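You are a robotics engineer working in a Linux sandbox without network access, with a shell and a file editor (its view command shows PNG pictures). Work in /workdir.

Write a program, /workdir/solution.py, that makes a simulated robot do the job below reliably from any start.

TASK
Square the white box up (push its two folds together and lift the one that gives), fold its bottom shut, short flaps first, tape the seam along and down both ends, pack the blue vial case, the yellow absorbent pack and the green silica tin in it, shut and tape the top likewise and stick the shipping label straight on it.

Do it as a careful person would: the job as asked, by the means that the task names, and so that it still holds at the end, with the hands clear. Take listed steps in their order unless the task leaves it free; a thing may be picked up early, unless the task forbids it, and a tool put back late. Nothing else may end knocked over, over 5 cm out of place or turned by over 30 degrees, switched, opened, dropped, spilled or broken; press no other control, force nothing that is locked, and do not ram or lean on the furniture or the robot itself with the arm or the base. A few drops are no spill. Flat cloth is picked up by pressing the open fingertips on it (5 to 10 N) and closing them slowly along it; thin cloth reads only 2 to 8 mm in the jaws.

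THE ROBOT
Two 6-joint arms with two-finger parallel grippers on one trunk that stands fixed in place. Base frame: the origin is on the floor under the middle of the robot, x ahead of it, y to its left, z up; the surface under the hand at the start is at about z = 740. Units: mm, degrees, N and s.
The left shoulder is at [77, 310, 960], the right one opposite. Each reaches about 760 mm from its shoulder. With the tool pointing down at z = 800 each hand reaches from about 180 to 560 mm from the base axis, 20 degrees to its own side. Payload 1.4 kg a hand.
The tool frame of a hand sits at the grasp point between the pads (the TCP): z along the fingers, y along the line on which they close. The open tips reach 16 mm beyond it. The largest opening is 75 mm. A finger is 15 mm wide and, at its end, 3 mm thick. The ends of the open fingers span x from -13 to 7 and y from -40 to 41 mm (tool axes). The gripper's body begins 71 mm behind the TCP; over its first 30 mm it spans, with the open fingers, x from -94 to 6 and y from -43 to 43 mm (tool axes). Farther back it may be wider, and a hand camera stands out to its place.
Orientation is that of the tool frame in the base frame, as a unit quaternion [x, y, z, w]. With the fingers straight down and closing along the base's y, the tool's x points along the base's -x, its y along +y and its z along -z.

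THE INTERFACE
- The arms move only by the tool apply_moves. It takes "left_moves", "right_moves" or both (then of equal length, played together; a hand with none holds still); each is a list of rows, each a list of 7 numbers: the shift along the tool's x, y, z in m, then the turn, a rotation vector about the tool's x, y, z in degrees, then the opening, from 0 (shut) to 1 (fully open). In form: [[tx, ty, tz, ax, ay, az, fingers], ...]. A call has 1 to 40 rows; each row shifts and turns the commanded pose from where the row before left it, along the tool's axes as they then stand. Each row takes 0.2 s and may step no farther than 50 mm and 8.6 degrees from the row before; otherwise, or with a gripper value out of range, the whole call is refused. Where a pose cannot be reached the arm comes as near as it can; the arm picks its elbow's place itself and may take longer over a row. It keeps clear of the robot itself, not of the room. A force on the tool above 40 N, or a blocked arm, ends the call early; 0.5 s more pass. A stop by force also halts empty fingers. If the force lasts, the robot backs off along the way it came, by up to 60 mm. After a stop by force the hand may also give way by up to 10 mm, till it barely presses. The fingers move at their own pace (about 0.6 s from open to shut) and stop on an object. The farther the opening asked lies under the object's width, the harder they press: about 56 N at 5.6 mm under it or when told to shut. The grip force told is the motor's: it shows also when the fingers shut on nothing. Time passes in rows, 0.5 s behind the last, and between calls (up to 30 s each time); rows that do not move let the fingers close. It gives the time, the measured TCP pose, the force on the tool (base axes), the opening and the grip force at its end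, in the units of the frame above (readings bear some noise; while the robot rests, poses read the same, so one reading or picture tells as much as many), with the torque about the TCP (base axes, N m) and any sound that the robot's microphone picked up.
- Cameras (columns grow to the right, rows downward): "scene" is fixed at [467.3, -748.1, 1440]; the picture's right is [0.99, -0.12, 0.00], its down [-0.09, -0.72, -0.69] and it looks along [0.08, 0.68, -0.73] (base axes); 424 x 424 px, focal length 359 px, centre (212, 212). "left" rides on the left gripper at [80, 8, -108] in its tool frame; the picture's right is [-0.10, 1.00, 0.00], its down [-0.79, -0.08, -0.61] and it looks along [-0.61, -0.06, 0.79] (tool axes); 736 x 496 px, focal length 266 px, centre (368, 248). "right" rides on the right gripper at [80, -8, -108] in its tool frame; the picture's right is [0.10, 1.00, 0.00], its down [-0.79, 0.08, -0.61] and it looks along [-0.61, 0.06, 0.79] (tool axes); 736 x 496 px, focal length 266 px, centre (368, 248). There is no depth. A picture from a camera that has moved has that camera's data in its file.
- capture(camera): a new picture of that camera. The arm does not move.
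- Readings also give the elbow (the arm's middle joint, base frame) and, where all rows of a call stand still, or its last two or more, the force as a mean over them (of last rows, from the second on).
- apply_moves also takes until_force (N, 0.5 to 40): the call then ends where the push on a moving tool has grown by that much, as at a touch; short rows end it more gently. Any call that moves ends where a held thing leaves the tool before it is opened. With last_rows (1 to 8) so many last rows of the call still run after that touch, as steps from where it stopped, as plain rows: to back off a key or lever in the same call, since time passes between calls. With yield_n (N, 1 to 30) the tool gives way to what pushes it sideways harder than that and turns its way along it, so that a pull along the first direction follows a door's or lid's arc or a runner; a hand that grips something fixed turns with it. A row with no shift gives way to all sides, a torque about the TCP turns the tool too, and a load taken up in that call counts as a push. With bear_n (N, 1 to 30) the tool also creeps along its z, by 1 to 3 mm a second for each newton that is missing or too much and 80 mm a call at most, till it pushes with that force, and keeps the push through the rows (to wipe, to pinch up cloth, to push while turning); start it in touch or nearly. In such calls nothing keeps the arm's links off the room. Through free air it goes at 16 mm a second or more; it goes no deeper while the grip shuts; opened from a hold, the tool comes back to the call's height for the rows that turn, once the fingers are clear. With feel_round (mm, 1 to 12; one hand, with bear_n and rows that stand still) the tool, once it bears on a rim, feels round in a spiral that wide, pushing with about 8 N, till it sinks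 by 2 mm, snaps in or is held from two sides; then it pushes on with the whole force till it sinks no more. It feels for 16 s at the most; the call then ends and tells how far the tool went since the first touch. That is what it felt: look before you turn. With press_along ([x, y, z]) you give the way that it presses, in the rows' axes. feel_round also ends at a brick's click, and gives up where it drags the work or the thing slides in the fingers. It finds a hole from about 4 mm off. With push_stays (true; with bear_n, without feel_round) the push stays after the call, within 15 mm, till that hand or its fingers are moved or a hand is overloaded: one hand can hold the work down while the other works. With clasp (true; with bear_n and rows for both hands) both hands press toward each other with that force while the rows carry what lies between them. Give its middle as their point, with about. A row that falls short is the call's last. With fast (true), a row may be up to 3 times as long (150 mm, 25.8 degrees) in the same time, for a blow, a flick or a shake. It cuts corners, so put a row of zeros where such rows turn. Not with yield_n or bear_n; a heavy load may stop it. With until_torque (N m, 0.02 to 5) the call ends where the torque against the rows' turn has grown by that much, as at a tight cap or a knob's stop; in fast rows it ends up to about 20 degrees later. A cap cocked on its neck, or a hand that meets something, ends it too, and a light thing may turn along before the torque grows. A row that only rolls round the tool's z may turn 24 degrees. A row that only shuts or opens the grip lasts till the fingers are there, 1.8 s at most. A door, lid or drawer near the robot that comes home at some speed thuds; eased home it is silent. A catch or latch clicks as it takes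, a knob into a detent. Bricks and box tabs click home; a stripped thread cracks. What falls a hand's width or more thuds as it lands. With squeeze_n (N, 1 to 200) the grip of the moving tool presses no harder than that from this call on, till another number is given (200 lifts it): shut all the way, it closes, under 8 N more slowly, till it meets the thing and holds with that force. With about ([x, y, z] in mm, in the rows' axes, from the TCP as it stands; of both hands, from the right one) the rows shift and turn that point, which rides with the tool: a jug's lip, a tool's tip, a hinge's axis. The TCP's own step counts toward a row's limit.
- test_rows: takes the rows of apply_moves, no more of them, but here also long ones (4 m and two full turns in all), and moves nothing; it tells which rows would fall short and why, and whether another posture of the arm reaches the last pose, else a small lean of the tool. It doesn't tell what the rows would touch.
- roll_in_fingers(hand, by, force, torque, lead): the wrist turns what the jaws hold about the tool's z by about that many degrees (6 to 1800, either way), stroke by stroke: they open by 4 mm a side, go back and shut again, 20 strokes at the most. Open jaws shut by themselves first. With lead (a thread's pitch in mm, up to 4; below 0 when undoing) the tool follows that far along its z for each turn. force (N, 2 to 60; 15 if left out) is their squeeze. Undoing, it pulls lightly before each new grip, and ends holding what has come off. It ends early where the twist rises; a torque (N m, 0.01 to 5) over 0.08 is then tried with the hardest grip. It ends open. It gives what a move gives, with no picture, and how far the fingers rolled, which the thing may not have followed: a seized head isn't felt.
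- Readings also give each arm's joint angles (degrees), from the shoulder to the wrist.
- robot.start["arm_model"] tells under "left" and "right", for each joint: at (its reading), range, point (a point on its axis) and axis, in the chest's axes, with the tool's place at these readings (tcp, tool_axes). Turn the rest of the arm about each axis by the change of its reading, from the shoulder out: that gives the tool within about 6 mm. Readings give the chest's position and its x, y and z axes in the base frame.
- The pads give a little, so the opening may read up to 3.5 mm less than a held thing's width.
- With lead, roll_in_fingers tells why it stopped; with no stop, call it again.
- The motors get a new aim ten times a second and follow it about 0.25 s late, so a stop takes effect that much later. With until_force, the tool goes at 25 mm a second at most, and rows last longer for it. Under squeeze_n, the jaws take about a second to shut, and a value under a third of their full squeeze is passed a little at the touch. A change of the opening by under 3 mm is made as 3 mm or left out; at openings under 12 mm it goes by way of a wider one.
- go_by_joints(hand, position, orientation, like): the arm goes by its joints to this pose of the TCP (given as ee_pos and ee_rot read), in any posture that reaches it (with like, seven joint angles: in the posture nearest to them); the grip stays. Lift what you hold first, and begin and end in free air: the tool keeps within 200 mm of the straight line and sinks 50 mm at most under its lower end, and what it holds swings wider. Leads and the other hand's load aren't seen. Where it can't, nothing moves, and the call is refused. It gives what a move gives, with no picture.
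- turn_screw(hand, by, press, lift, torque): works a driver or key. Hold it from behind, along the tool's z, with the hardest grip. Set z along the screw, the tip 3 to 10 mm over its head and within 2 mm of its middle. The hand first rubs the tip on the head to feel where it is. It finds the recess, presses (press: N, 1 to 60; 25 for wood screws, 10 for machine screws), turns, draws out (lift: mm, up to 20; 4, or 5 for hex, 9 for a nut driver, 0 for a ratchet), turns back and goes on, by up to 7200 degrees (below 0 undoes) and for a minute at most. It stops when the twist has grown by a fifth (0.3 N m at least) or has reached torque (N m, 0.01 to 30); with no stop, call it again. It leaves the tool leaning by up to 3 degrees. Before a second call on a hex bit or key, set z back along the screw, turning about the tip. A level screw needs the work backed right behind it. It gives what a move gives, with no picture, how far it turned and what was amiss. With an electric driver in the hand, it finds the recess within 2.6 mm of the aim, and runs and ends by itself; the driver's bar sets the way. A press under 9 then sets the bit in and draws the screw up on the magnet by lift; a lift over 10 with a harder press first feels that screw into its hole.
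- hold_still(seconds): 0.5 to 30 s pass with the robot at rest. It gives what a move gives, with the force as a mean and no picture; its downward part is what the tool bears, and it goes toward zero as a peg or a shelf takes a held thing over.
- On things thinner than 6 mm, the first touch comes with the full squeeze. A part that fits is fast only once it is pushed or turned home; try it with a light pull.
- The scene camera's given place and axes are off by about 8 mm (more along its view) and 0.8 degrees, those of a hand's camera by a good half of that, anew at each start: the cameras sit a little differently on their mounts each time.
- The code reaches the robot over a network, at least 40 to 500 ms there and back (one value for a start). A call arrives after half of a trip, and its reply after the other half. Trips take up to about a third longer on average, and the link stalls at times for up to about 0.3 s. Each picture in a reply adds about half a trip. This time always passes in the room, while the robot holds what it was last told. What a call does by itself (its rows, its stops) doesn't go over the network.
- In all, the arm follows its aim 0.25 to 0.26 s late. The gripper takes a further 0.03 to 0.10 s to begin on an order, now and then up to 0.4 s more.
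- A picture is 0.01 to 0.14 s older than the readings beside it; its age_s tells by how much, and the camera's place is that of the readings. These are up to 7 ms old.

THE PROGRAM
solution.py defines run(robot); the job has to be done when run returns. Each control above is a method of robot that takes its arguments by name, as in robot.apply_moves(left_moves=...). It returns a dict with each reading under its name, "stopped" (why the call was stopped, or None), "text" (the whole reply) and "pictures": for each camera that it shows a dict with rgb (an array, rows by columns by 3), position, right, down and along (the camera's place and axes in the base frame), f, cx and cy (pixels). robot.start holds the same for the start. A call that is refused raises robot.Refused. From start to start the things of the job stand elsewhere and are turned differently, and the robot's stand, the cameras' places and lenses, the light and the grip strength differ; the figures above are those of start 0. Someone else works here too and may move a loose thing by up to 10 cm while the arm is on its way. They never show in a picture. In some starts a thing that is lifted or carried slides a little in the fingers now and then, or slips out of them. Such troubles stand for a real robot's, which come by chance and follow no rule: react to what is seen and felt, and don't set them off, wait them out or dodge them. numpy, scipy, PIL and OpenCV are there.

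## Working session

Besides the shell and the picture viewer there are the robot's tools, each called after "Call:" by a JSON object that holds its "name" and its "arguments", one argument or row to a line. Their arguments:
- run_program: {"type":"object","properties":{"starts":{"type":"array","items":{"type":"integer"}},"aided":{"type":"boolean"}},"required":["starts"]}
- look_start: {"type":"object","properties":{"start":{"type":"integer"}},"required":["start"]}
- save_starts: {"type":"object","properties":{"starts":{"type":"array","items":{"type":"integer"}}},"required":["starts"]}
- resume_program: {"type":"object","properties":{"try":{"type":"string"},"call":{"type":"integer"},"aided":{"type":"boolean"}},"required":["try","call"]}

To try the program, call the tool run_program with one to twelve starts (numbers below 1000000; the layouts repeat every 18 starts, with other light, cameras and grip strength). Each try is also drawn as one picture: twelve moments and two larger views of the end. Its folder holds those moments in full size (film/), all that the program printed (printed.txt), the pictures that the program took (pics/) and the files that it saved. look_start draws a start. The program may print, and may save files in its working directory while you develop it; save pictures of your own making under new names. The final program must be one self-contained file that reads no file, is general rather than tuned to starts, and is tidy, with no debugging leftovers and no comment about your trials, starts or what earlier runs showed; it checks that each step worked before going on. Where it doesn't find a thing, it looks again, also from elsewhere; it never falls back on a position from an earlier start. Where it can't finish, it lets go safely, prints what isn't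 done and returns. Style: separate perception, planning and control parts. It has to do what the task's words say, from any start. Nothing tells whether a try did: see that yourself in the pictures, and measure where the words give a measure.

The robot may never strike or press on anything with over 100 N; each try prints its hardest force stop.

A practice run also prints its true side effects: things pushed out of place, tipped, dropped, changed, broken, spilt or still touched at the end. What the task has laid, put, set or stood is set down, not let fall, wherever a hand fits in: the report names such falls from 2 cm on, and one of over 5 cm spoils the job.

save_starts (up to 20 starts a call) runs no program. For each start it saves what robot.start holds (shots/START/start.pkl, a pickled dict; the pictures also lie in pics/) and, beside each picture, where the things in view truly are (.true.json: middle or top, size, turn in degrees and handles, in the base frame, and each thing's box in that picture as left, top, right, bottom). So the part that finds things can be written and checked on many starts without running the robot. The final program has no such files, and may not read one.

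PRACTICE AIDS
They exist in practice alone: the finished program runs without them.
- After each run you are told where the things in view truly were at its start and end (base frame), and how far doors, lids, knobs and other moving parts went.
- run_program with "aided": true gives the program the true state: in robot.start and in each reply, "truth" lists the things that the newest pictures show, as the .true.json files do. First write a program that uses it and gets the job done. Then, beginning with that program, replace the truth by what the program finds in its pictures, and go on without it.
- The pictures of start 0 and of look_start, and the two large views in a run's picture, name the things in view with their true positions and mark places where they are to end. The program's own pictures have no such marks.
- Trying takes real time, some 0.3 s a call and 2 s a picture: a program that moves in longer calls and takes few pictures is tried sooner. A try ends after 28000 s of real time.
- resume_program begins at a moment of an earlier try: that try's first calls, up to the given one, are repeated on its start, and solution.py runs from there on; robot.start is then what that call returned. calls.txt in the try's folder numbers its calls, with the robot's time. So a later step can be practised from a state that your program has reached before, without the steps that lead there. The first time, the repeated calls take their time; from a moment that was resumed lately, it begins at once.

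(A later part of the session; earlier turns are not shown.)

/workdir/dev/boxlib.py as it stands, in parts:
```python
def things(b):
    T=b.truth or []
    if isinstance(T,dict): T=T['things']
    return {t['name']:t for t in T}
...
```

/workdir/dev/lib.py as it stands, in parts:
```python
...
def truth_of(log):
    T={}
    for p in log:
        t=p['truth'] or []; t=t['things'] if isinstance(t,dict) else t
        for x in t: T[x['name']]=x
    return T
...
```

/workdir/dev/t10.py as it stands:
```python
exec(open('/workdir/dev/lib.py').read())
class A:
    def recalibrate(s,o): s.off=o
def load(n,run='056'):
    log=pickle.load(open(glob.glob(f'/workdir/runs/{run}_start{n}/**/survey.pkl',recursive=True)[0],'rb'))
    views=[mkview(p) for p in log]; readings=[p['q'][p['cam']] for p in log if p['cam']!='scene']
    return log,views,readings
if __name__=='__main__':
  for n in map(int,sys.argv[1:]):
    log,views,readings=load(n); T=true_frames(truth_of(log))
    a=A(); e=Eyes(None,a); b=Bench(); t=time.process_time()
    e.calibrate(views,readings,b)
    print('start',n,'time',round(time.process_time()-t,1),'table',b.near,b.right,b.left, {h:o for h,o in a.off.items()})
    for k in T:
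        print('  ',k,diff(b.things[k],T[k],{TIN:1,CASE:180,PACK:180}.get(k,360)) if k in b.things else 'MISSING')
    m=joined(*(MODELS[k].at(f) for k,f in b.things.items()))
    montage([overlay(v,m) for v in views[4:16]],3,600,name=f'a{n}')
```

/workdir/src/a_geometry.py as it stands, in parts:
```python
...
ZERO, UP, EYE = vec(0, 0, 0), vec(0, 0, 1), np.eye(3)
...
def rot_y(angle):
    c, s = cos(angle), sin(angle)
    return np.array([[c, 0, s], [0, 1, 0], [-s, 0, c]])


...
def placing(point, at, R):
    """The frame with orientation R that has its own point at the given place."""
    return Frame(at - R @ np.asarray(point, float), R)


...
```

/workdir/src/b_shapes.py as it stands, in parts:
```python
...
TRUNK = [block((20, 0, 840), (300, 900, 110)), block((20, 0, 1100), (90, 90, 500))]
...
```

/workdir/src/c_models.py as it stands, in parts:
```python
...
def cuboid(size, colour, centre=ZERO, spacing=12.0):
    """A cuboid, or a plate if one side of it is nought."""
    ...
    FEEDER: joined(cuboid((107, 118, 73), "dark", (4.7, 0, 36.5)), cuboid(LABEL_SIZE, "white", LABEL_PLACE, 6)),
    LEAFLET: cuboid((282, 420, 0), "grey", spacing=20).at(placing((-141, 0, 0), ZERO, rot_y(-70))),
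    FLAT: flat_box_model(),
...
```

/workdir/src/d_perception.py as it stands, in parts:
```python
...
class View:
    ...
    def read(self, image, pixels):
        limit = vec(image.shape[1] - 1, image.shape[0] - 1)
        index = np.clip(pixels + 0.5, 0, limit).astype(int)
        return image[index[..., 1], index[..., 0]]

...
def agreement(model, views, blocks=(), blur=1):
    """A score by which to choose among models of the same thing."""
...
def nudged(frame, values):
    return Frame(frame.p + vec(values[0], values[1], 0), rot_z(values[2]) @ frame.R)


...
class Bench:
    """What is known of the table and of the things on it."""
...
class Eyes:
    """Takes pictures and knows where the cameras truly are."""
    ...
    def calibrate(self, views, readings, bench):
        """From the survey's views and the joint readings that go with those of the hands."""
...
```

View /workdir/v/a14.png

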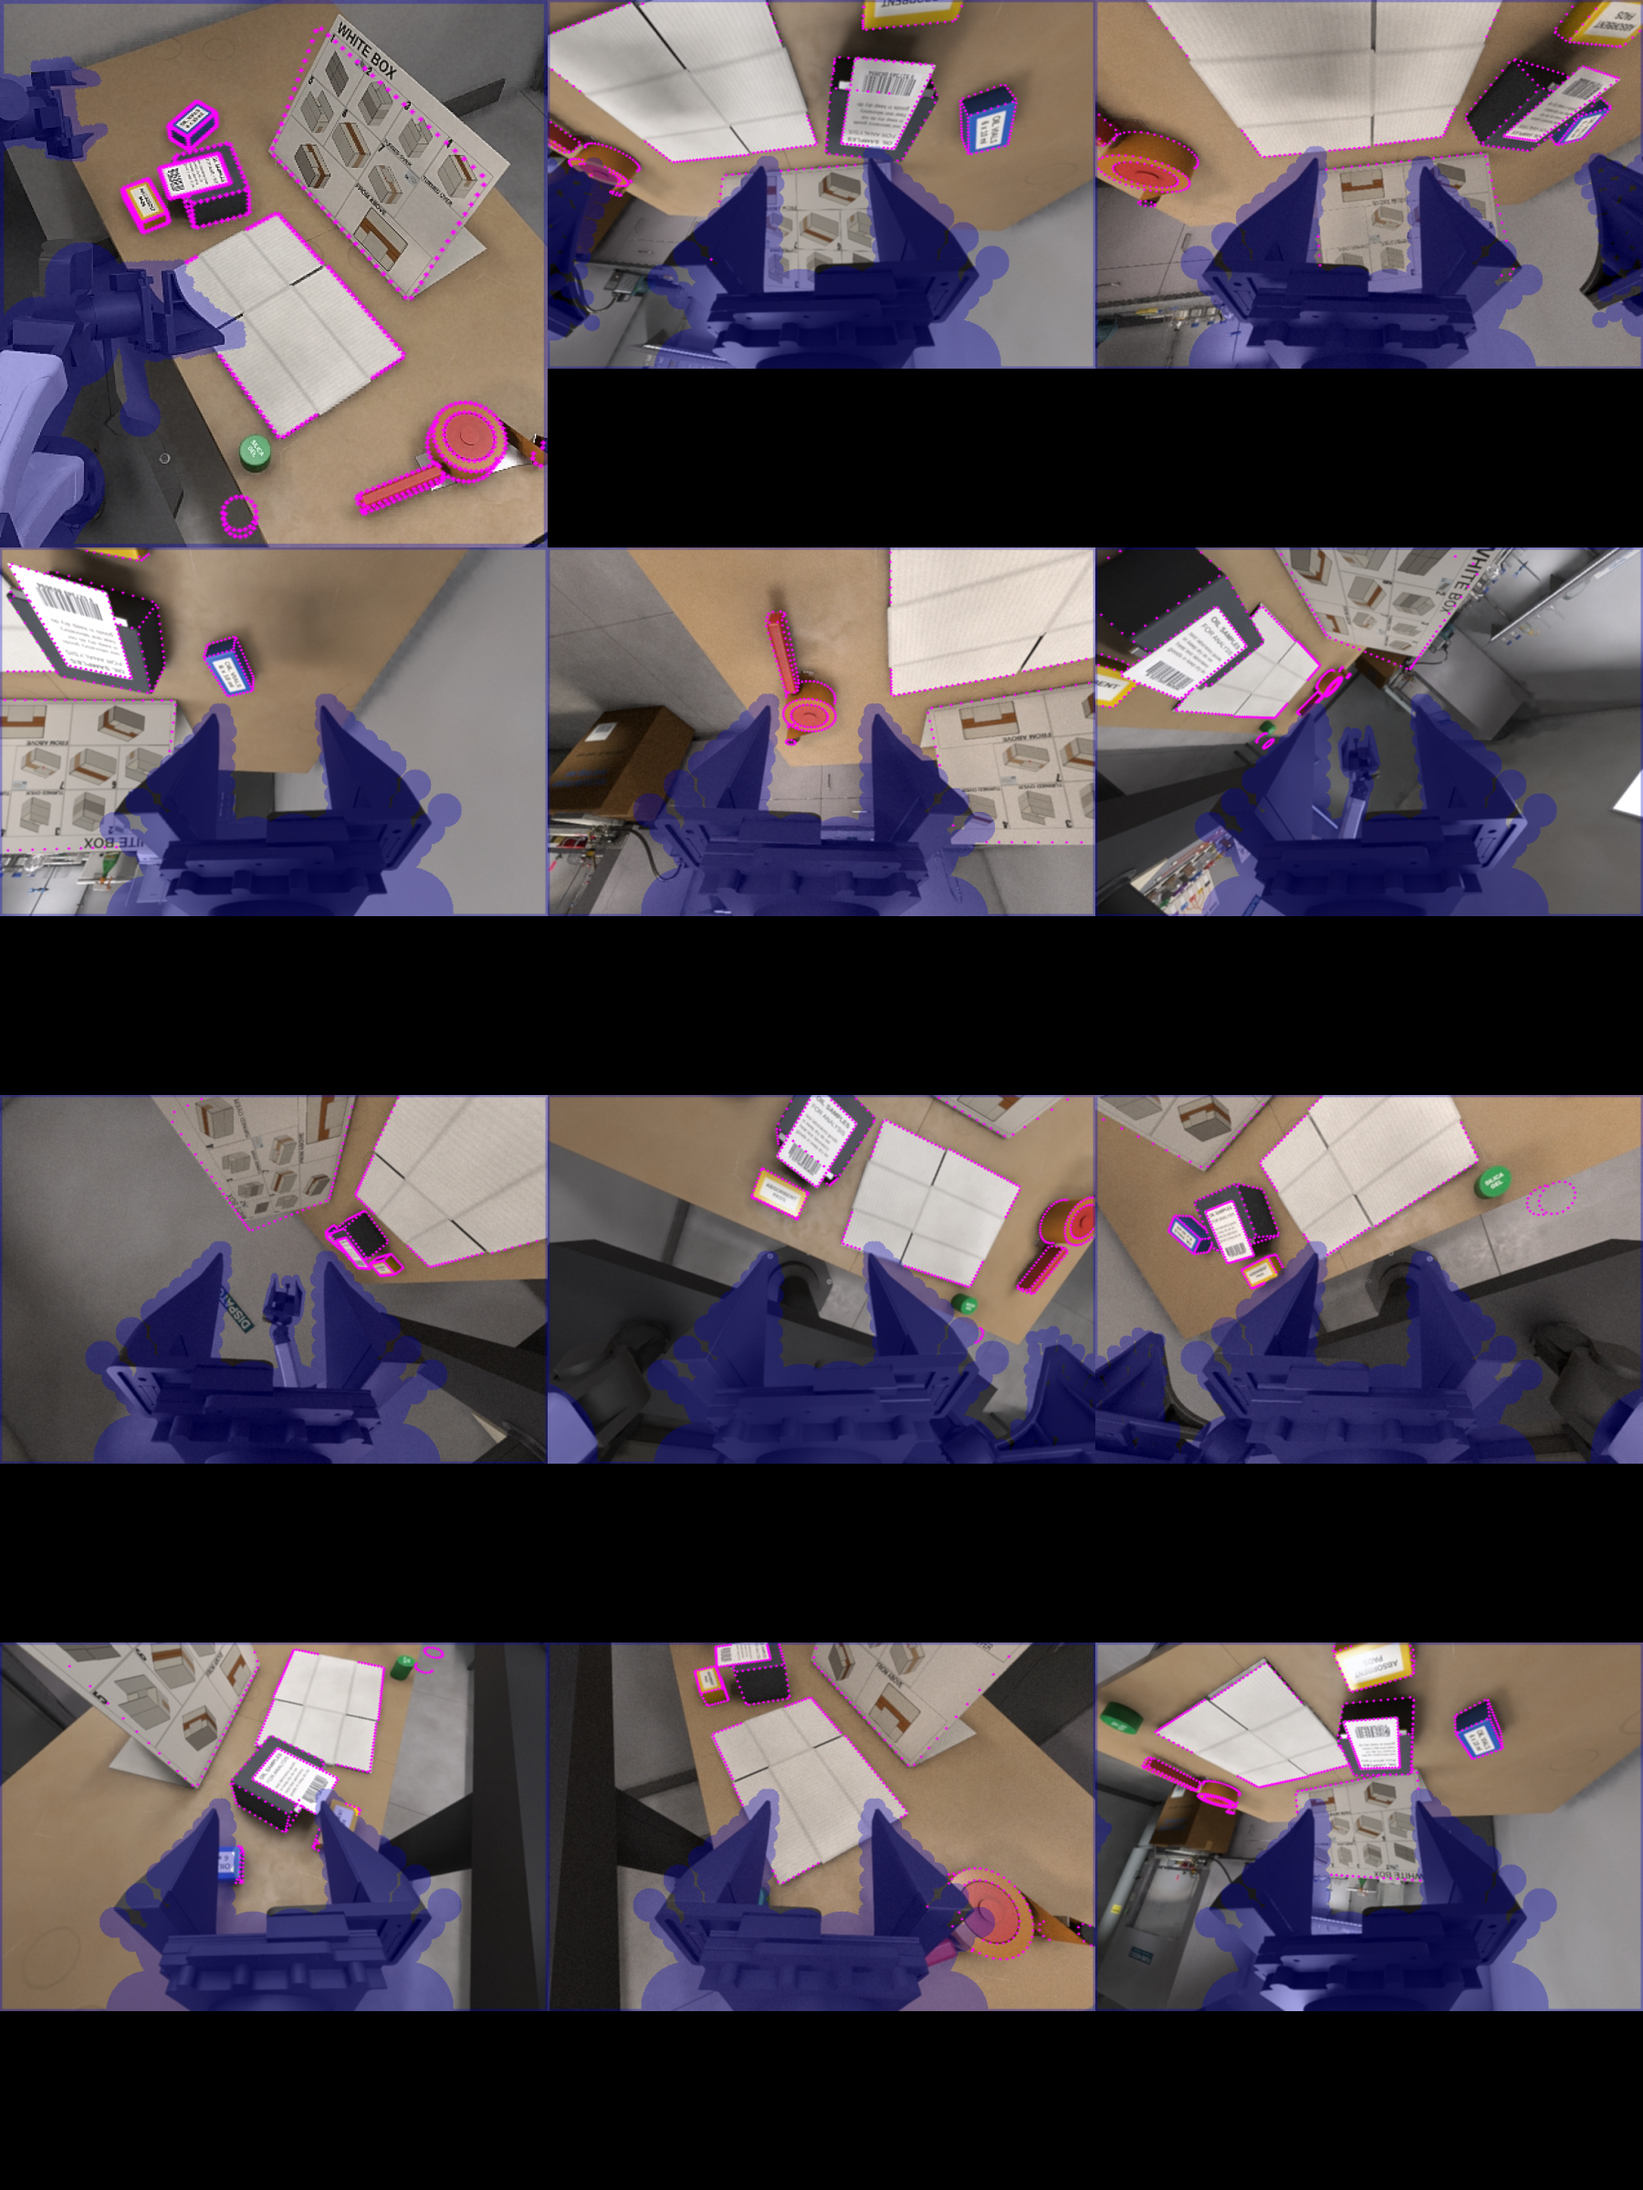

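```bash
cd /workdir && cat > dev/t11.py <<'EOF'
exec(open('/workdir/dev/t10.py').read().split("if __name__")[0])
for f in sorted(glob.glob('/workdir/shots/*/start.pkl'))[:6]:
    s=pickle.load(open(f,'rb')); print(f.split('/')[-2],s.get('chest position'),s.get('chest axes')[0])
log,views,readings=load(14); T=truth_of(log); print(T['box leaflet'])
a=A(); e=Eyes(None,a); b=Bench(); e.calibrate(views,readings,b)
def build(v): return cuboid((282+v[3]*3, 420+v[4], 0), "grey", spacing=20).at(placing((-(282+v[3]*3)/2, 0, 0), ZERO, rot_y(-70+v[5]))).at(nudged(b.things[LEAFLET],v))
best=max(((agreement(build(np.array([0,0,0,h,0,t])),views,TRUNK,2),h,t) for h in range(0,20,2) for t in range(-6,12,2)))
print(best)
EOF
python dev/t11.py
```

```text
0 [-0.1, -0.0, 959.9] [1.0, -0.0002, 0.0]
1 [-0.1, -0.1, 960.0] [1.0, 0.0, 0.0]
10 [-0.1, -0.0, 960.0] [1.0, -0.0002, 0.0]
11 [-0.2, 0.2, 960.0] [1.0, -0.0002, 0.0]
12 [-0.1, 0.0, 960.1] [1.0, -0.0002, 0.0]
13 [-0.1, 0.1, 960.2] [1.0, -0.0002, 0.0]
{'name': 'box leaflet', 'centre': [744.0, 26.0, 873.0], 'size': [420.0, 193.0, 265.0], 'yaw': -83.0, 'tilt': 0, 'foot_top_z': [740.0, 1005.0]}
(np.float64(616.3718072006213), 6, 8)
```

```bash
cd /workdir && sed -i 's/cuboid((282, 420, 0), "grey", spacing=20).at(placing((-141, 0, 0), ZERO, rot_y(-70)))/cuboid((297, 420, 0), "grey", spacing=20).at(placing((-148.5, 0, 0), ZERO, rot_y(-63)))/' src/c_models.py && wc -c dev/e*.py dev/boxlib.py dev/gunlib.py dev/lib0.py && cat dev/boxlib.py dev/gunlib.py && cat dev/e2.py
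```

```text
  983 dev/e1.py
 1879 dev/e10.py
 1231 dev/e11.py
 1161 dev/e2.py
  938 dev/e3.py
 1265 dev/e4.py
 1725 dev/e5.py
 1908 dev/e6.py
 2131 dev/e7.py
  708 dev/e8.py
  514 dev/e9.py
 3348 dev/boxlib.py
 1305 dev/gunlib.py
 7447 dev/lib0.py
26543 total
def things(b):
    T=b.truth or []
    if isinstance(T,dict): T=T['things']
    return {t['name']:t for t in T}
def boxpose(T):
    """centre, e along the length to the right wall, d from front to back, z from bottom to top"""
    W={n:T['white box %s wall'%n] for n in ('right','back','left') if 'white box %s wall'%n in T}; F=V(*T['white box']['centre'])
    z=-unit(next(iter(W.values()))['axis'])
    if 'back' in W: Pb=V(*W['back']['pivot']); e=unit(Pb-V(*W['back']['centre'])); c=(F+V(*W['back']['centre']))/2
    elif 'right' in W: Pr=V(*W['right']['pivot']); e=unit(Pr-F); c=F+V(*W['right']['centre'])-Pr
    else: Pl=V(*W['left']['pivot']); h=Pl-V(*W['left']['centre']); c=F+h; e=unit(F+2*h-Pl)
    return c,e,unit(c-F),z
def clasp2(hand,c,yaw,psi,beta,half):
    s=SIDE[hand]; n=V(0,-s,0); fin=Ry(psi)@V(0,0,1); z=n*np.cos(np.radians(beta))-fin*np.sin(np.radians(beta))
    R=Rz(yaw)@frame(z,-fin)
    return c-Rz(yaw)@n*half-R@V(6,0,16),R
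def tips_in_box(b):
    T=things(b)
    try: c,e,d,z=boxpose(T)
    except KeyError: return 'no box'
    M=np.column_stack([e,np.cross(z,e),z]); o=f'box c={c} e={e*100} z={z*100} '
    for h in SIDE:
        p,R=b.pose(h); w=b.last[h+'_grip_width']/2+1.5
        o+=f" {h[0]}: {(p+R@V(6,w,16)-c)@M} {(p+R@V(6,-w,16)-c)@M} F={b.felt(h)}"
    return o.replace('  ',' ').replace('[ ','[')
def on_walls(b):
    try: c,e,d,z=boxpose(things(b))
    except (KeyError,StopIteration): return 'no box'
    M=np.column_stack([e,d,z]); o=f"c={c} z={z*100} e={e*100}"
    for h in SIDE:
        P,R=b.pose(h); w=b.last[h+'_grip_width']/2+1.5; o+=f" {h[0]}={(P+R@V(6,w,16)-c)@M}{(P+R@V(6,-w,16)-c)@M} F={b.felt(h)@e:.0f}"
    return o.replace('  ',' ').replace('[ ','[')
def pinch_pose(hand,c,Rb,off,depth=50,side=0):
    """Rb: box frame with x along the tube away from the hands, y left, z up when lying; off = tool pitch against the tube"""
    return c+Rb@V(-122+depth-16,SIDE[hand]*111,side),Rb@Ry(off-90)@DOWN
def set_box(b):
    T=things(b); c,e,d,z=boxpose(T); M=np.column_stack([e,np.cross(z,e),z])
    ang=lambda n:T.get('white box '+n+' flap',{}).get('now',0)
    b.world.update(carton(c,M,90,(ang('right bottom'),ang('back bottom')),(ang('right top'),ang('back top'))))
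    return c,e,d,z
def no_box(b):
    for k in list(b.world):
        if k[:4] in ('fron','back','left','righ'): del b.world[k]
def seam(b):
    """middle of the upper face and its frame: x along the seam toward the left, y toward the robot, z up"""
    c,e,d,z=boxpose(things(b)); s=unit(e*V(1,1,0)); s*=np.sign(s[1]); S=np.column_stack([s,np.cross(V(0,0,1),s),V(0,0,1)])
    return c+V(0,0,51),S
def seq(L): return {h:[l[h] for l in L] for h in L[0]}
def sind(a): return np.sin(np.radians(a))
def cosd(a): return np.cos(np.radians(a))
def taper(b,o,S):
    G=gripof(15,1,-48); b.gun=G; sa=np.degrees(np.arctan2(S[1,0],S[0,0]))
    def g(al,dz,lean,F=Z3,side=0):
        p,R=at(G,o+S@V(al,side,dz),gunR(sa,lean),ROLLER); return p,R,0,wrench(S@np.asarray(F,float),o+S@V(al,side,dz)-p)
    def where():
        p,R=b.pose('right'); Rg=R@G[1].T; r=(p-Rg@G[0]+Rg@ROLLER-o)@S; u=Rg[:,0]@S
        t=things(b).get('red tape gun'); c=(V(*t['centre'])-o)@S if t else None
        return f"roller {r} lean {np.degrees(np.arctan2(-u[0],-u[2])):.0f} origin {(p-Rg@G[0]-o)@S} true {c}".replace('  ',' ').replace('[ ','[')
    return g,where
Z3=np.zeros(3)
ROLLER=V(143.5,-50,0); ROLL=V(38.5,10,0)
def gripof(tau,flip,u=-62,w=-8):
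    z=V(np.sin(np.radians(tau)),0,-np.cos(np.radians(tau))); x=V(-1,0,0)*(-1 if flip else 1)
    return V(u,-18,w),frame(z,x)
def gunR(sa,g):
    s=V(np.cos(np.radians(sa)),np.sin(np.radians(sa)),0); up=V(0,0,1)
    u=-up*np.cos(np.radians(g))-s*np.sin(np.radians(g)); v=-s*np.cos(np.radians(g))+up*np.sin(np.radians(g))
    return np.column_stack([u,v,np.cross(u,v)])
def at(G,o,R,pt=Z3):
    o=o-R@pt; return o+R@G[0],R@G[1]
def lookat(hand,target,dist,az,el,roll=0):
    d=Rz(az)@V(np.cos(np.radians(el)),0,-np.sin(np.radians(el)))
    c0,M0=cam_in_tool(hand); ray=M0@unit(V(0,-0.45,1))
    best=None
    for r in range(-180,180,10):
        A=frame(d,(0,0,-1))@Rz(r); B=frame(ray,(1,0,0)); R=A@B.T; p=target-d*dist-R@c0
        m=min(margin(hand,p,R),15)-abs(r-roll)*0.01
        if best is None or m>best[0]: best=(m,p,R)
    if best[0]<0: print('lookat margin',best[0])
    return best[1:]
def clasp(hand,c,yaw,psi,beta,half=113):
    s=SIDE[hand]; n=V(0,-s,0); fin=Ry(psi)@V(0,0,1); z=n*np.cos(np.radians(beta))-fin*np.sin(np.radians(beta))
    R=Rz(yaw)@frame(z,-fin); tip=V(6 if beta>0 else -12,0,16)
    return c-Rz(yaw)@n*half-R@tip,R
LYING=np.column_stack([(0,-1,0),(0,0,1),(-1,0,0)])@np.diag([1,1,1.0])
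def run(robot):
    b=Bot(robot); b.restore('022_start4/state'); b.verbose=False
    RL=tilt(-90,27,0); RR=tilt(15,25,0); x=503; y=-46
    def cr(a,y): return V(x,y-110-150*np.cos(np.radians(a)),743.5+150*np.sin(np.radians(a)))
    def hand(a,dy=0,out=0):
        n=V(0,-np.sin(np.radians(a)),-np.cos(np.radians(a))); t=V(0,-np.cos(np.radians(a)),np.sin(np.radians(a)))
        return cr(a,y+dy)+n*(out-7)*[1,1,0.3]-t*(12+max(0,a-85)*0.12)-RR[:,2]*15,RR,0
    b.move(left=(b.cmd['left'][0]+V(0,0,12),RL,0),step=3)
    RL2=tilt(-65,52,-20); L=lambda dy:(V(x,y+dy+110-6,772)-RL2[:,2]*15,RL2,0)
    b.move(left=L(0),right=hand(90,0),step=6); b.look()
    b.move(left=L(-70),right=hand(90,-70),step=6); b.look()
    b.move(right=[hand(a,-70) for a in range(90,109,3)],step=8); b.look()
    b.move(left=[(L(-70)[0]+V(-40,90,60),RL2,0),(V(330,200,900),RL2,0)],step=20); b.look()
    for lo,hi in ((108,126),(126,150)):
        b.move(right=[hand(a,-70) for a in range(lo,hi+1,3)],step=8); b.look()
    b.move(right=[hand(a,-70,6) for a in range(150,105,-5)],step=8); b.look()
    b.move(right=[hand(a,-70,25) for a in range(105,65,-5)],step=8); b.look()
    b.save()
```

```bash
cd /workdir && cat dev/lib0.py | tail -90; python dev/layouts.py 2>/dev/null | head -30
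```

```text
    def pose(s,h): return fk(h,s.q(h))
    def felt(s,h):
        e=np.radians(ik(h,*s.aim[h])-ik(h,*s.raw(h))); W=V(1/1.2,1/1.2,1/1.2,1/.1,1/.1,1/.08)
        J=jac(h,s.q(h),s.pose(h)[0]+s.pose(h)[1]@V(0,0,14))[:3]
        return np.linalg.lstsq(J.T*W[:,None],KP*e*W,rcond=None)[0]
    def toraw(s,h,p,R,w=Z6):
        q=ik(h,p,R)
        if q is None: raise ValueError(f'{h} unreachable {p}')
        w=w+wrench(V(0,0,s.pay[h][0]),R@s.pay[h][1])
        q=q-OFF[h]+np.degrees(jac(h,q).T@w/KP)
        if ((q<LO).any() or (q>HI).any()) : raise ValueError(f'LIMIT {h} {q} at {p}')
        return fk(h,q)
    def show(s,tag,hands=SIDE,force=True):
        o=f"{tag} t={s.last['clock']}"+(f" STOP {s.last['stopped'][:110]}" if s.last['stopped'] else '')
        extra=[f'{k}: {v}' for k,v in s.last.items() if not k.startswith(('left','right','chest','clock','text','pictures','stopped','truth','arm_model'))]
        for h in hands:
            p,R=s.pose(h); cp,cR=s.cmd[h]
            o+=f" | {h[0]} p={p} dp={p-cp} push={s.felt(h)} w={s.last[h+'_grip_width']}"
        if force or s.last["stopped"] or extra: print(o.replace('  ',' ').replace('[ ','['),*extra)
    def move(s,left=None,right=None,step=40,turn=7,tag='',**kw):
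        W={h:w for h,w in (('left',left),('right',right)) if w is not None}
        W={h:([w] if isinstance(w,tuple) else w) for h,w in W.items()}
        rows={h:[] for h in W}; track={h:[] for h in W}; cur={h:s.cmd[h] for h in W}; prev={h:s.aim[h] for h in W}
        for k in range(max(len(w) for w in W.values())):
            n=1; seg={}
            for h,w in W.items():
                p,R,g,*f=w[min(k,len(w)-1)]; p0,R0=cur[h]
                p=p0 if p is None else np.asarray(p,float); R=R0 if R is None else R
                f=Z6 if not f else (wrench(f[0],R@V(0,0,14)) if len(f[0])==3 else f[0])
                rv=Rot.from_matrix(R0.T@R).as_rotvec(); seg[h]=(p0,R0,p,rv,g,s.load[h],f)
                n=max(n,int(np.ceil(np.linalg.norm(p-p0)/step)),int(np.ceil(np.degrees(np.linalg.norm(rv))/turn)),int(np.ceil(np.linalg.norm((f-s.load[h])[:3])/3)))
                cur[h]=(p,R); s.load[h]=f
            for h,(p0,R0,p,rv,g,f0,f) in seg.items():
                if g is not None: s.grip[h]=g
                for i in range(1,n+1):
                    a,A=prev[h]; c,C=prev[h]=s.toraw(h,p0+(p-p0)*i/n,R0@Rot.from_rotvec(rv*i/n).as_matrix(),f0+(f-f0)*i/n)
                    track[h].append((p0+(p-p0)*i/n,R0@Rot.from_rotvec(rv*i/n).as_matrix(),s.grip[h]))
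                    rows[h].append([*map(float,A.T@(c-a)/1000),*map(float,np.degrees(Rot.from_matrix(A.T@C).as_rotvec())),float(s.grip[h])])
        N=len(next(iter(rows.values())))
        if hasattr(s.r,'P'): s.check(track,N,tag)
        for a in range(0,N,40):
            s.last=s.r.apply_moves(**{h+'_moves':r[a:a+40] for h,r in rows.items()},**kw)
            if s.last['stopped']: break
        s.cmd.update(cur); s.aim.update(prev); s.show(tag,W,s.verbose)
        if s.last['stopped']: s.sync(W)
        return s.last
    def check(s,track,N,tag):
        import sys; worst={}
        for i in range(N):
            S={}
            for h in SIDE:
                p,R,g=track[h][i] if h in track else (*s.cmd[h],s.grip[h]); S[h]=arm_shape(h,ik(h,p,R),g)
                if h=='right' and s.gun is not None:
                    Rg=R@s.gun[1].T; S[h]=tuple(np.concatenate(x) for x in zip(S[h],gun_shape(p-Rg@s.gun[0],Rg)))
            for h in track:
                P,r,k=S[h]
                for n,B in s.world.items():
                    d=gap(P,r,B)+(k==5)*200*(n=='slab')+np.where((k==0)|(k==8),50 if n[:4] in('fron','back','left','righ') else 6,0); j=d.argmin(); worst[h[0],n]=min(worst.get((h[0],n),(99,)),(round(d[j]),int(k[j]),i))
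            d,a,b=between(S['left'],S['right']); worst['l','r']=min(worst.get(('l','r'),(99,)),(round(d-10),int(a),int(b),i))
        bad={f'{a}-{b}':v for (a,b),v in worst.items() if v[0]<s.warn}; s.shapes=list(S.values())
        if bad: print('line',sys._getframe(2).f_lineno-RUN0 if sys._getframe(2).f_code.co_name=='run' else sys._getframe(3).f_lineno-RUN0,tag,f'N={N}',bad,file=sys.stderr)
    def draw(s,name='a'):
        if hasattr(s.r,'P'): draw(s.shapes,s.world,name)
    def goq(s,**tg):
        Q={h:(ik(h,*s.cmd[h]),ik(h,t[0],t[1]) if len(t)==3 else t[0],t[-1]) for h,t in tg.items()}
        n=int(max(np.abs(b-a).max() for a,b,g in Q.values())/5)+1
        return s.move(**{h:[(*fk(h,a+(b-a)*(i+1)/n),g) for i in range(n)] for h,(a,b,g) in Q.items()},tag='goq')
    def save(s,name='state'):
        pickle.dump((s.cmd,s.aim,s.load,s.grip,s.pay),open(name+'.st','wb')); print('SAVED',name,s.last['clock'])
    def restore(s,path):
        s.cmd,s.aim,s.load,s.grip,*r=pickle.load(open('/workdir/runs/'+path+'.st','rb'))
        if r: s.pay=r[0]
    def snap(s,cam,name=None):
        o=s.r.capture(camera=cam); p=o['pictures'][cam]; s.truth=o.get('truth')
        if name:
            p['q']={h:canon(h,s.last[h+'_joint angles']) for h in SIDE}; p['truth']=s.truth
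            pickle.dump(p,open(name+'.pkl','wb')); cv2.imwrite(name+'.png',p['rgb'][:,:,::-1])
        return p
    def look(s,tag='',cam='scene'):
        s.n+=1; s.snap(cam,f's{s.n:02d}{tag}'); T=s.truth or []
        if isinstance(T,dict): T=T['things']
        o=[]
        for t in T:
            n=t['name']
            if n in('white box','red tape gun'): o.append(f"{n.split()[-1]} {t['centre']} yaw {t['yaw']} tilt {t['tilt']};")
            elif 'now' in t and ('wall' in n or abs(t['now'])>=1): o.append(f"{''.join(w[0] for w in n.split()[2:])}={t['now']:.0f}"+(f"{t['centre']}" if 'back wall' in n else ''))
            elif 'tape' in n: o.append(str(t))
        print(f'   [{s.n}{tag}]',' '.join(sorted(o)).replace('.0',''))
        return {t['name']:t for t in T}
import sys as _s; RUN0=_s._getframe().f_lineno
 0 case 515,113,126 pack 463,281,157 tin 442,-369,-77 feeder - label 638,187,-85 gun - leaflet - box 494,-88,-62
 1 case 455,375,42 pack 450,214,-142 tin 444,-349,-124 feeder - label 738,274,-89 gun - leaflet - box 521,4,-98
 2 case 423,171,1 pack 462,286,118 tin 464,-350,-80 feeder - label 583,311,-76 gun - leaflet - box 479,-13,-67
 3 case 466,339,81 pack 543,507,-157 tin 482,-202,-80 feeder 685,333,-121 label 663,347,-121 gun - leaflet - box 479,126,-80
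 4 case 490,277,91 pack 490,149,-100 tin 400,-365,-90 feeder 641,240,-90 label 615,240,-90 gun - leaflet - box 495,-25,-90
 5 case 534,458,82 pack 338,268,180 tin 335,-242,-113 feeder 614,275,-60 label 591,262,-60 gun - leaflet - box -
 6 case 594,175,-166 pack 339,218,116 tin 350,-315,-90 feeder 591,290,-90 label 565,290,-90 gun 479,-396,10 leaflet - box -
 7 case 489,252,105 pack 377,250,-12 tin 418,-256,-96 feeder 636,268,-80 label 611,263,-80 gun - leaflet - box 489,38,-109
 8 case 363,235,-110 pack 465,427,-24 tin 313,-289,-86 feeder 510,263,-72 label 485,254,-72 gun - leaflet - box -
 9 case 522,163,-77 pack 420,164,-8 tin 500,-321,-121 feeder - label 586,293,-76 gun - leaflet - box 469,-30,-100
10 case 511,359,153 pack 439,251,165 tin 420,-279,-77 feeder - label 726,295,-93 gun - leaflet - box -
11 case 495,439,-166 pack 380,366,-58 tin 520,-168,-86 feeder 652,427,-80 label 627,423,-80 gun - leaflet - box 522,157,-80
12 case 428,196,84 pack 333,262,-173 tin 350,-415,-90 feeder - label 565,190,-90 gun - leaflet - box 445,-75,-90
13 case 506,449,71 pack 381,355,88 tin 397,-228,-85 feeder - label 638,315,-94 gun 578,-275,27 leaflet - box 446,158,-92
14 case 514,340,24 pack 352,200,-90 tin 313,-320,-84 feeder 472,172,-99 label 446,176,-99 gun - leaflet - box 455,-44,-83
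15 case 632,219,148 pack 339,291,-93 tin 350,-215,-90 feeder - label 565,390,-90 gun - leaflet - box 445,125,-90
16 case 437,341,-73 pack 385,146,150 tin 390,-367,-58 feeder - label 706,212,-106 gun - leaflet - box -
17 case 435,223,-177 pack 318,228,-69 tin 348,-351,-92 feeder - label 570,182,-77 gun - leaflet - box -
```

```bash
cd /workdir && for r in 022 027 039 040; do echo "#### $r"; d=$(ls -d runs/${r}_start4); awk '/^def run/,0' $d/solution.py; done; for e in 4 5 6 7 8 9 10 11; do echo "### e$e"; cat dev/e$e.py; done
```

```text
#### 022
def run(robot):
    b=Bot(robot)
    RL=tilt(-90,27,0); RR=tilt(15,20,0)
    T=b.look(); y=T['white box back wall']['centre'][1]+150; x=T['white box back wall']['centre'][0]
    L=V(x,y+110,754)
    def cr(a,y): return V(x,y-110-150*np.cos(np.radians(a)),743.5+150*np.sin(np.radians(a)))
    def hand(a,dy=0,out=0):
        n=V(0,-np.sin(np.radians(a)),-np.cos(np.radians(a))); t=V(0,-np.cos(np.radians(a)),np.sin(np.radians(a)))
        return cr(a,y+dy)+V(0,-4,-3)+n*(3+out)-t*min(a,100)*0.05*(a>60)-RR[:,2]*15,RR,0
    b.verbose=False
    b.move(left=(L+V(0,18,20),RL,0),right=(hand(2)[0]+V(0,-10,25),RR,0),tag='near')
    b.move(left=(L+V(0,18,-1),RL,0),right=(hand(2)[0]+V(0,-10,2),RR,0),step=4,tag='down')
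    b.move(left=(L+V(0,9,-1),RL,0),right=(hand(2)[0]+V(0,0,2),RR,0),step=3,tag='in')
    F=20
    b.move(left=(None,None,0,V(0,-F,-1)),right=(None,None,0,V(0,F,0)),tag='push'); b.show('push'); b.look()
    for a,F in ((12,16),(25,10),(45,4),(70,0),(90,0)):
        b.move(left=(None,None,0,V(0,-F,-1)),right=(*hand(a),V(0,F,0)),step=6,tag=f'a{a}')
        b.look()
    b.save()
    RL2=tilt(-90,58,0); tip=L+V(0,9,-1)+RL[:,2]*15
    b.move(left=(tip-RL[:,2]*15+V(0,-120,0),RL,0),right=hand(90,-115),step=8); b.look()
    b.move(left=(tip-RL2[:,2]*15+V(0,-120,1),RL2,0),right=hand(90,-115),step=8); b.look()
    b.move(right=[hand(a,-115) for a in range(90,116,5)],step=8); b.look()
    b.move(left=(b.cmd['left'][0]+V(0,150,40),RL2,0),step=20); b.look()
    b.save('over')
    for top in (130,150):
        b.move(right=[hand(a,-115) for a in range(115,top+1,5)],step=8); b.look('top')
        b.move(right=[hand(a,-115,3) for a in range(top,105,-5)],step=8); b.look()
    b.move(right=[hand(a,-115,6) for a in range(105,85,-5)],step=8); b.look()
    b.move(right=[hand(a,-115,6) for a in range(85,55,-5)],step=8); b.look()
#### 027
def run(robot):
    b=Bot(robot); b.restore('026_start4/state'); b.verbose=False
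    RR=tilt(65,48,20); tip=lambda x,y,z:(V(x,y,z)-RR[:,2]*15,RR,0)
    b.move(right=[(b.cmd['right'][0]+V(0,-25,10),None,0),tip(510,-340,860),tip(510,-300,790)],step=15); b.look()
    b.move(right=tip(510,-140,790),step=10); b.look()
    b.move(right=[tip(510,-175,790),tip(490,-200,840)],step=15); b.look()
    b.save()
#### 039
def run(robot):
    b=Bot(robot); b.restore('027_start4/state'); b.verbose=False
    c=V(520,-27,818); Rb=Rz(-3); off=12
    def both(c,Rb,g,depth=55): return {h:(*pinch_pose(h,c,Rb,off,depth,12),g) for h in SIDE}
    def seq(L): return {h:[l[h] for l in L] for h in SIDE}
    def lk(): b.look(); print(on_walls(b)[:60])
    b.look(); set_box(b)
    b.move(right=[(V(450,-260,900),None,0),(V(330,-250,900),None,0)])
    b.goq(**both(c+V(0,0,25),Rb,0.6,-35)); lk(); no_box(b)
    b.move(**both(c,Rb,0.6,-15),step=10)
    b.move(**both(c,Rb,0.6),step=10); lk(); b.verbose=True
    b.move(**both(c,Rb,0),squeeze_n=25); lk()
    b.move(**both(c+V(0,0,50),Rb,0),step=8); lk()
    L=[]
    for t in np.linspace(0,1,20)[1:]:
        R=Rz(-3*(1-t))@Ry(76*t); low=abs(R[2,0])*126+abs(R[2,2])*77
        L.append(both(V(520-115*t,-27*(1-t),740+low+50-38*t),R,0))
    b.move(**seq(L)); lk()
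    b.save('air')
#### 040
def run(robot):
    b=Bot(robot); b.restore('039_start4/air'); b.verbose=False
    def lk(): b.look(); print(on_walls(b)[:50])
    for h in SIDE: b.cmd[h]=(b.cmd[h][0]+V(6,0,4),b.cmd[h][1])
    b.move(**{h:(*b.cmd[h],0) for h in SIDE}); lk()
    for h in SIDE:
        p,R=b.cmd[h]; p=p+V(-5,0,-8)
        b.move(**{h:[(None,None,0.25)]*2+[(p,Ry(-24)@R,0.25)]})
        b.move(**{h:(None,None,0)},squeeze_n=25); lk()
    c,e,d,z=boxpose(things(b)); a=np.degrees(np.arctan2(z[0],-z[2])); print(a)
    P0={h:b.cmd[h] for h in SIDE}
    def both(c2,t,g=0): return {h:(c2+Ry(t)@(p-c),Ry(t)@R,g) for h,(p,R) in P0.items()}
    b.move(**both(c+V(0,0,15),0),step=5)
    b.move(**both(V(425,0,885),a),step=8,turn=3); lk()
    b.move(**both(V(425,0,866),a),step=4); lk()
    b.move(**both(V(425,0,866),a,0.5)); lk()
    b.save()
### e4
def run(robot):
    b=Bot(robot); b.restore('040_start4/state'); b.verbose=False
    b.look(); c,e,d,z=set_box(b); top=c+V(0,0,47)
    for k in ('leftb','rightb'): del b.world[k]
    def R(h,t=35,f=15): return frame((np.tan(np.radians(f)),-SIDE[h]*np.tan(np.radians(t)),-1),(0,SIDE[h],0))
    def at_(a,r=55,off=2,t=35):
        o={}
        for h in SIDE:
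            s=SIDE[h]; u=V(0,-s*np.sin(np.radians(a)),np.cos(np.radians(a))); n=V(0,s*np.cos(np.radians(a)),np.sin(np.radians(a)))
            o[h]=(top+V(14,s*112,0)+u*r+n*off-R(h,t)@V(-3,0,16),R(h,t),0)
        return o
    def seq(L): return {h:[l[h] for l in L] for h in SIDE}
    b.move(**{h:(b.cmd[h][0]-b.cmd[h][1][:,2]*62,Ry(-15)@b.cmd[h][1],0.5) for h in SIDE},step=10)
    b.move(**at_(0,110,35),step=15)
    b.move(**at_(0,55,25),step=15); b.look()
    b.move(**seq([at_(a,55,6) for a in range(0,46,5)])); b.look()
    b.move(**seq([at_(a,55,4) for a in range(50,91,5)])); b.look()
    b.move(**seq([at_(a,55,4) for a in range(85,40,-5)])); b.look()
    b.save('half')
    b.move(**seq([at_(a,55,4,30) for a in range(50,121,5)])); b.look()
    b.move(**seq([at_(a,55,2,25) for a in range(125,146,5)])); b.look()
    b.move(**seq([at_(a,55,4,30) for a in range(135,50,-5)])); b.look()
    b.save()
### e5
def run(robot):
    b=Bot(robot); b.restore('043_start4/short'); b.verbose=False
    b.world['pack']=block((490,178,755),(90,52,30),Rz(-100))
    b.look(); set_box(b); o,S=seam(b)
    b.move(left=(V(380,200,1060),tilt(-30,45,0),0.4),right=(V(380,-240,1050),tilt(30,45,0),0),step=20)
    Rl=frame((-sind(45),0,-cosd(45)),(1,0,0))
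    def pin(o,S,back=0): return o+S@(V(40,77,48)-Rl[:,2]*back),S@Rl
    b.move(left=(*pin(o,S,70),0.4),step=20)
    no_box(b)
    b.move(left=(*pin(o,S),0.4),step=10)
    b.move(left=[(*pin(o,S),0)]*2,squeeze_n=20)
    o2=V(470,-50,o[2]); S2=Rz(120)
    b.move(left=(*pin(o2,S2),0),step=6,turn=2)
    b.move(left=[(*pin(o2,S2),0.4)]*2+[(*pin(o2,S2,70),0.4)],step=15); b.look()
    set_box(b); o,S=seam(b); print(o,S[:,0])
    if hasattr(robot,'P'): o,S=o2,S2
    b.save('moved')
    no_box(b)
    def R(h): 
        return S@(frame((0.3,-sind(38),-cosd(38)),(0,1,0)) if h=='right' else frame((-sind(55),0.15,-cosd(55)),(0,1,0)))
    def at_(a,r=55,off=2):
        w={}
        for h in SIDE:
            k=1 if h=='right' else -1
            u=V(0,-k*sind(a),cosd(a)); n=V(0,k*cosd(a),sind(a))
            w[h]=(o+S@(V(0,k*77,0)+u*r+n*off)-R(h)@V(6,0,16),R(h),0)
        return w
    b.move(left=(o+S@V(90,0,130),R('left'),0),step=20)
    b.move(**at_(0,115,25),step=15)
    b.move(**at_(0,55,25),step=15); b.look()
    b.move(**seq([at_(a,55,6) for a in range(0,31,5)])); b.look()
    b.move(**seq([at_(a,55,6) for a in range(35,61,5)])); b.look()
    b.move(**seq([at_(a,55,3) for a in range(65,96,5)])); b.look(); b.show('95')
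    b.move(**seq([at_(a,55,3) for a in range(100,106,5)])); b.look(); b.show('105')
    b.move(**seq([at_(a,55,4) for a in range(85,20,-10)])); b.look()
    b.save()
### e6
def run(robot):
    b=Bot(robot); b.restore('041_start4/state'); b.verbose=False
    b.world['pack']=block((490,178,755),(90,52,30),Rz(-100))
    b.look(); set_box(b); o,S=seam(b)
    for k in ('leftb','rightb'): del b.world[k]
    def R(h,t):
        s=SIDE[h]; return S@frame((-s*np.tan(np.radians(t)),-np.tan(np.radians(8)),-1),(s,0,0))
    def one(h,a,t,r=58,off=2):
        s=SIDE[h]; u=V(-s*sind(a),0,cosd(a)); n=V(s*cosd(a),0,sind(a))
        return (o+S@(V(s*112,-8,-4)+u*r+n*off)-R(h,t)@V(6 if a>100 else -3,0,16),R(h,t),0)
    def at_(a,t,a2=None,t2=None): return {'left':one('left',a,t),'right':one('right',a2 or a,t2 or t)}
    b.move(**seq([at_(a,32) for a in range(60,131,10)])); b.look()
    b.move(**seq([at_(a,32-(a-130)*0.8,130,35) for a in range(135,161,5)])); b.look()
    b.move(**seq([at_(a,7,130,35) for a in range(162,171,4)])); b.look(); b.show('170')
    b.move(**seq([at_(a,6,130,35) for a in range(172,177,4)])); b.look(); b.show('176')
    b.move(**seq([at_(a,32-(a-130)*0.8,130,35) for a in range(160,129,-10)]))
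    b.move(**seq([at_(130,35,a,32-(a-130)*0.8) for a in range(135,161,5)]+[at_(130,35,a,7) for a in range(162,171,4)])); b.look()
    b.move(**seq([at_(130,35,a,32-(a-130)*0.8) for a in range(160,129,-10)]+[at_(a,32) for a in range(120,50,-10)])); b.look()
    b.move(**{h:(b.cmd[h][0]+V(0,SIDE[h]*50,60),None,0) for h in SIDE},step=15)
    b.save('short')
    no_box(b)
    Rn=S@frame((0.5,-sind(38),-cosd(38)),(0,1,0))
    def near(a,r=55,off=2): return (o+S@(V(0,77,0)+V(0,-sind(a),cosd(a))*r+V(0,cosd(a),sind(a))*off)-Rn@V(6,0,16),Rn,0)
    b.move(left=(b.cmd['left'][0]+S@V(80,0,0),None,0),right=near(0,115,35),step=15)
    b.move(right=near(0,55,25),step=15)
    for A in (range(0,21,5),range(25,51,5),range(55,96,5)):
        b.move(right=[near(a,55,4) for a in A]); b.look()
    b.move(right=[near(a,55,4) for a in range(85,20,-10)]); b.look()
    b.save()
### e7
def run(robot):
    b=Bot(robot); b.restore('044_start4/state'); b.verbose=False; up=V(0,0,1)
    b.world['pack']=block((490,178,755),(90,52,30),Rz(-100))
    b.look(); set_box(b); o,S=seam(b)
    b.move(left=(b.cmd['left'][0]+V(0,0,80),None,0),right=(b.cmd['right'][0]+V(-30,-60,20),None,0),step=15)
    RL=S@frame((-sind(45),0,-cosd(45)),(1,0,0))
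    def hold(al,dz,g=1.0,F=Z3): return (o+S@V(al,0,2+dz)-RL@V(6,0,16),RL,g,F)
    b.move(left=hold(70,80),step=20)
    G=gripof(20,0); p,R=at(G,V(529,-446,769),Rz(10)); del b.world['gun']
    b.goq(right=(V(400,-400,1000),tilt(0,35),0.7))
    b.goq(right=(p-R[:,2]*70,R,0.7))
    b.move(right=(p,R,0.7),step=15)
    b.move(right=[(p,R,0.0)]*2,squeeze_n=200)
    b.move(right=(p+up*50,R,0),step=12)
    b.move(right=(*at(G,V(500,-450,810),Rz(60),ROLL),0),step=15,turn=4)
    p,R=at(G,V(500,-450,769),Rz(60),ROLL)
    b.move(right=(p,R,0),step=5)
    b.move(right=[(p,R,0.7),(p-R[:,2]*90,R,0.7)],step=20); T=b.look()
    G=gripof(15,1,-48); p,R=at(G,V(490,-487,769),Rz(60))
    b.move(right=(V(400,-520,900),None,0.7))
    b.goq(right=(p-R[:,2]*100,R,0.7))
    b.move(right=(p,R,0.7),step=15)
    b.move(right=[(p,R,0.0)]*2)
    b.pay['right']=(4.0,G[1].T@(V(25,0,0)-G[0])); b.gun=G
    b.move(right=(p+V(-30,0,120),R,0),step=12)
    b.move(right=(p+V(-60,20,250),Ry(-20)@R,0),step=20)
    sa=np.degrees(np.arctan2(S[1,0],S[0,0]))
    def g(al,dz,lean): return (*at(G,o+S@V(al,0,dz),gunR(sa,lean),ROLLER),0)
    b.goq(right=g(-220,0,-10)); b.look()
    no_box(b)
    b.move(left=hold(70,0),step=8); b.move(left=hold(70,0,1,-15*up)); b.show('held'); b.look()
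    b.move(right=g(-150,-45,-10),step=10); b.look(); b.snap('left','l1'); b.snap('right','r1')
    b.save()
    if hasattr(robot,'P'):
        for le in (-10,-20,-30,-40,-50,-60): print(le,[round(margin('right',*g(-126,z,le)[:2])) for z in (-60,-30,12)],file=_s.stderr)
        for le in (0,20,40,60): print(le,[round(margin('right',*g(a,14,le)[:2])) for a in (-112,-50,0,50,112)],file=_s.stderr)
        for le in (30,45,60,75,90,105): print(le,[round(margin('right',*g(126,z,le)[:2])) for z in (12,-30,-60)],file=_s.stderr)
### e8
def run(robot):
    b=Bot(robot); b.restore('047_start4/edge'); b.verbose=False; up=V(0,0,1)
    o,S=V(478,-36,917),Rz(122); g,where=taper(b,o,S)
    def see(n): b.look(); b.snap('left','l'+n); print(where())
    b.move(left=(V(440,330,900),frame((0.4,-0.6,-0.45),(0,0,-1)),1),step=20)
    b.move(right=[g(108+12*sind(a),2+12*cosd(a),50+a*10/90,(0,0,-5*cosd(a)),-5) for a in range(0,91,15)],turn=4); see('d')
    b.move(right=g(100,-55,60,Z3,-5),step=4); see('e')
    b.move(right=g(100,-55,45,Z3,-5),turn=3,tag='45')
    b.move(right=g(100,-55,30,Z3,-5),turn=3,tag='30'); see('f')
    b.move(right=g(160,-55,30,Z3,-5),step=6,tag='off')
    b.move(right=g(160,80,30),step=15,tag='up'); see('g')
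    b.save()
### e9
def run(robot):
    b=Bot(robot); b.restore('046_start4/state'); b.verbose=False; up=V(0,0,1)
    o,S=V(479,-48,917),Rz(118); g,where=taper(b,o,S)
    def see(n): b.look(); b.snap('left','l'+n); print(where(),b.felt('right')@S,robot.hold_still(seconds=0.5)['text'][-0:][:0])
    r=b.move(right=g(-20,24,30),step=3); see('a')
    r=b.move(right=g(-25,45,30),step=5); see('b')
    r=b.move(right=g(-40,80,25),step=5); see('c')
    r=b.move(right=g(-70,140,20),step=8); see('d'); print(r['text'][-600:])
    b.save()
### e10
def run(robot):
    b=Bot(robot); b.restore('050_start4/state'); b.verbose=False; up=V(0,0,1)
    b.world['pack']=block((490,178,755),(90,52,30),Rz(-100)); del b.world['gun']
    b.look(); set_box(b); o,S=seam(b); g,where=taper(b,o,S); G=b.gun
    b.move(right=g(-200,80,10),step=30)
    p,R=at(G,V(490,-487,769),Rz(60))
    b.goq(right=(p+V(-60,20,250),Ry(-20)@R,0))
    b.move(right=[(p+V(-30,0,120),R,0),(p+up*15,R,0)],step=20)
    b.move(right=(p,R,0),step=4); b.pay['right']=(0,Z3); b.gun=None
    b.move(right=[(p,R,0.7),(p,R,0.7),(p-R[:,2]*100,R,0.7)],step=20); b.look()
    b.world['gun']=block((490,-487,769),(307,125,58),Rz(60))
    b.move(right=(V(430,-450,950),None,0))
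    def tips(o,S,gap,F=0):
        w={}
        for h in SIDE:
            s=SIDE[h]; R=frame((0.55,-s*0.55,-0.65) if s>0 else (0.35,0.55,-0.75),(0,0,-1)); w[h]=(o+S@V(s*(114+gap),0,-35)-R@V(4,0,16),R,0,S@V(-s*F,0,0))
        return w
    b.goq(**{h:(w[0]+V(0,0,30),w[1],0) for h,w in tips(o,S,50).items()})
    b.move(**tips(o,S,20),step=10); no_box(b)
    b.move(**tips(o,S,0),step=4); b.move(**tips(o,S,0,7)); b.look()
    sa=np.degrees(np.arctan2(S[1,0],S[0,0])); o2=V(425,0,917)
    b.move(**seq([tips(o+(o2-o)*t,Rz(sa+(90-sa)*t),0,7) for t in np.linspace(0,1,16)])); b.look()
    b.move(**tips(o2,Rz(90),0)); b.move(**tips(o2,Rz(90),30),step=6); b.look()
    b.save('yawed')
    o,S=seam(b); c=o-up*51
    if hasattr(robot,'P'): c=V(425,0,866)
    def cl(c,psi,gap,F=0): return {h:(*clasp2(h,c,0,psi,25,114+gap),1.0,V(0,-SIDE[h]*F,0)) for h in SIDE}
    b.goq(**{h:w[:3] for h,w in cl(c,-65,30).items()})
    b.move(**cl(c,-65,0),step=5); b.move(**cl(c,-65,0,14)); b.look(); print(on_walls(b))
    b.move(**cl(c+V(0,0,30),-65,0,14),step=6); b.look(); print(on_walls(b))
    for psi in (-35,-5,25):
        b.move(**cl(c+V(0,0,30),psi,0,14),turn=3); b.look(); print(on_walls(b))
    b.save()
### e11
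def run(robot):
    b=Bot(robot); b.restore('051_start4/yawed'); b.verbose=False; up=V(0,0,1)
    def pose():
        b.snap('scene'); c,e,d,z=boxpose(things(b)); return c,np.degrees(np.arctan2(e[1],e[0]))+90,np.degrees(np.arctan2(-z[0],-z[2]))
    for name,beta,p0,kw in (('b17',17,-60,{}),('b35',35,-70,{}),('direct',25,-30,{}),('builtin',25,-65,dict(clasp=True,bear_n=12))):
        c,yaw,t=pose(); F=0 if kw else 14
        def cl(c,psi,gap,F=0,yaw=0): return {h:(*clasp2(h,c,yaw,psi,beta,114+gap),1.0,V(0,-SIDE[h]*F,0)) for h in SIDE}
        b.move(**cl(c,p0,30,0,yaw),step=15)
        b.move(**cl(c,p0,0,0,yaw),step=5); b.move(**cl(c,p0,0,F,yaw),**kw)
        c=V(430,0,866); b.move(**cl(c+up*12,p0,0,F),step=4,**kw); o=[]; c1,_,t=pose(); o.append((0,round(c1[2]-878),round(t)))
        for a in range(8,57,8):
            h=max(126*cosd(a)+79*sind(a)-126,0)+12
            b.move(**cl(c+up*h,p0+a,0,F),turn=2,step=4,**kw); c1,_,t=pose(); o.append((p0+a,round(c1[2]-866-h),round(t-a)))
            if abs(t-a)>7 or c1[2]<866+h-9: break
        print(name,o)
        b.move(**seq([cl(c+up*(max(126*cosd(x)+79*sind(x)-126,0)+8),p0+x,0,F) for x in np.linspace(a,0,8)]+[cl(c,p0,0,F)]),**kw)
        b.move(**cl(c,p0,35),step=8)
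```

```bash
cd /workdir && python - <<'EOF'
import cv2,pickle,glob
log=pickle.load(open(glob.glob('/workdir/runs/056_start14/**/survey.pkl',recursive=True)[0],'rb'))
print([ (i,p['cam']) for i,p in enumerate(log)])
EOF
ls v | head -40; ls runs/051_start4 runs/052_start4 2>/dev/null | head -30
```

```text
[(0, 'left'), (1, 'right'), (2, 'left'), (3, 'right'), (4, 'scene'), (5, 'left'), (6, 'right'), (7, 'left'), (8, 'right'), (9, 'left'), (10, 'right'), (11, 'left'), (12, 'right'), (13, 'left'), (14, 'right'), (15, 'left'), (16, 'right'), (17, 'scene')]
a.png
a1.png
a13.png
a14.png
a4.png
a8.png
b.png
scenes0.png
scenes1.png
runs/051_start4:
calls.txt
film
film.png
pics
printed.txt
s01.pkl
s01.png
s02.pkl
s02.png
s03.pkl
s03.png
s04.pkl
s04.png
s05.pkl
s05.png
s06.pkl
s06.png
s07.pkl
s07.png
s08.pkl
s08.png
s09.pkl
s09.png
s10.pkl
s10.png
solution.py
state.st
yawed.st
```

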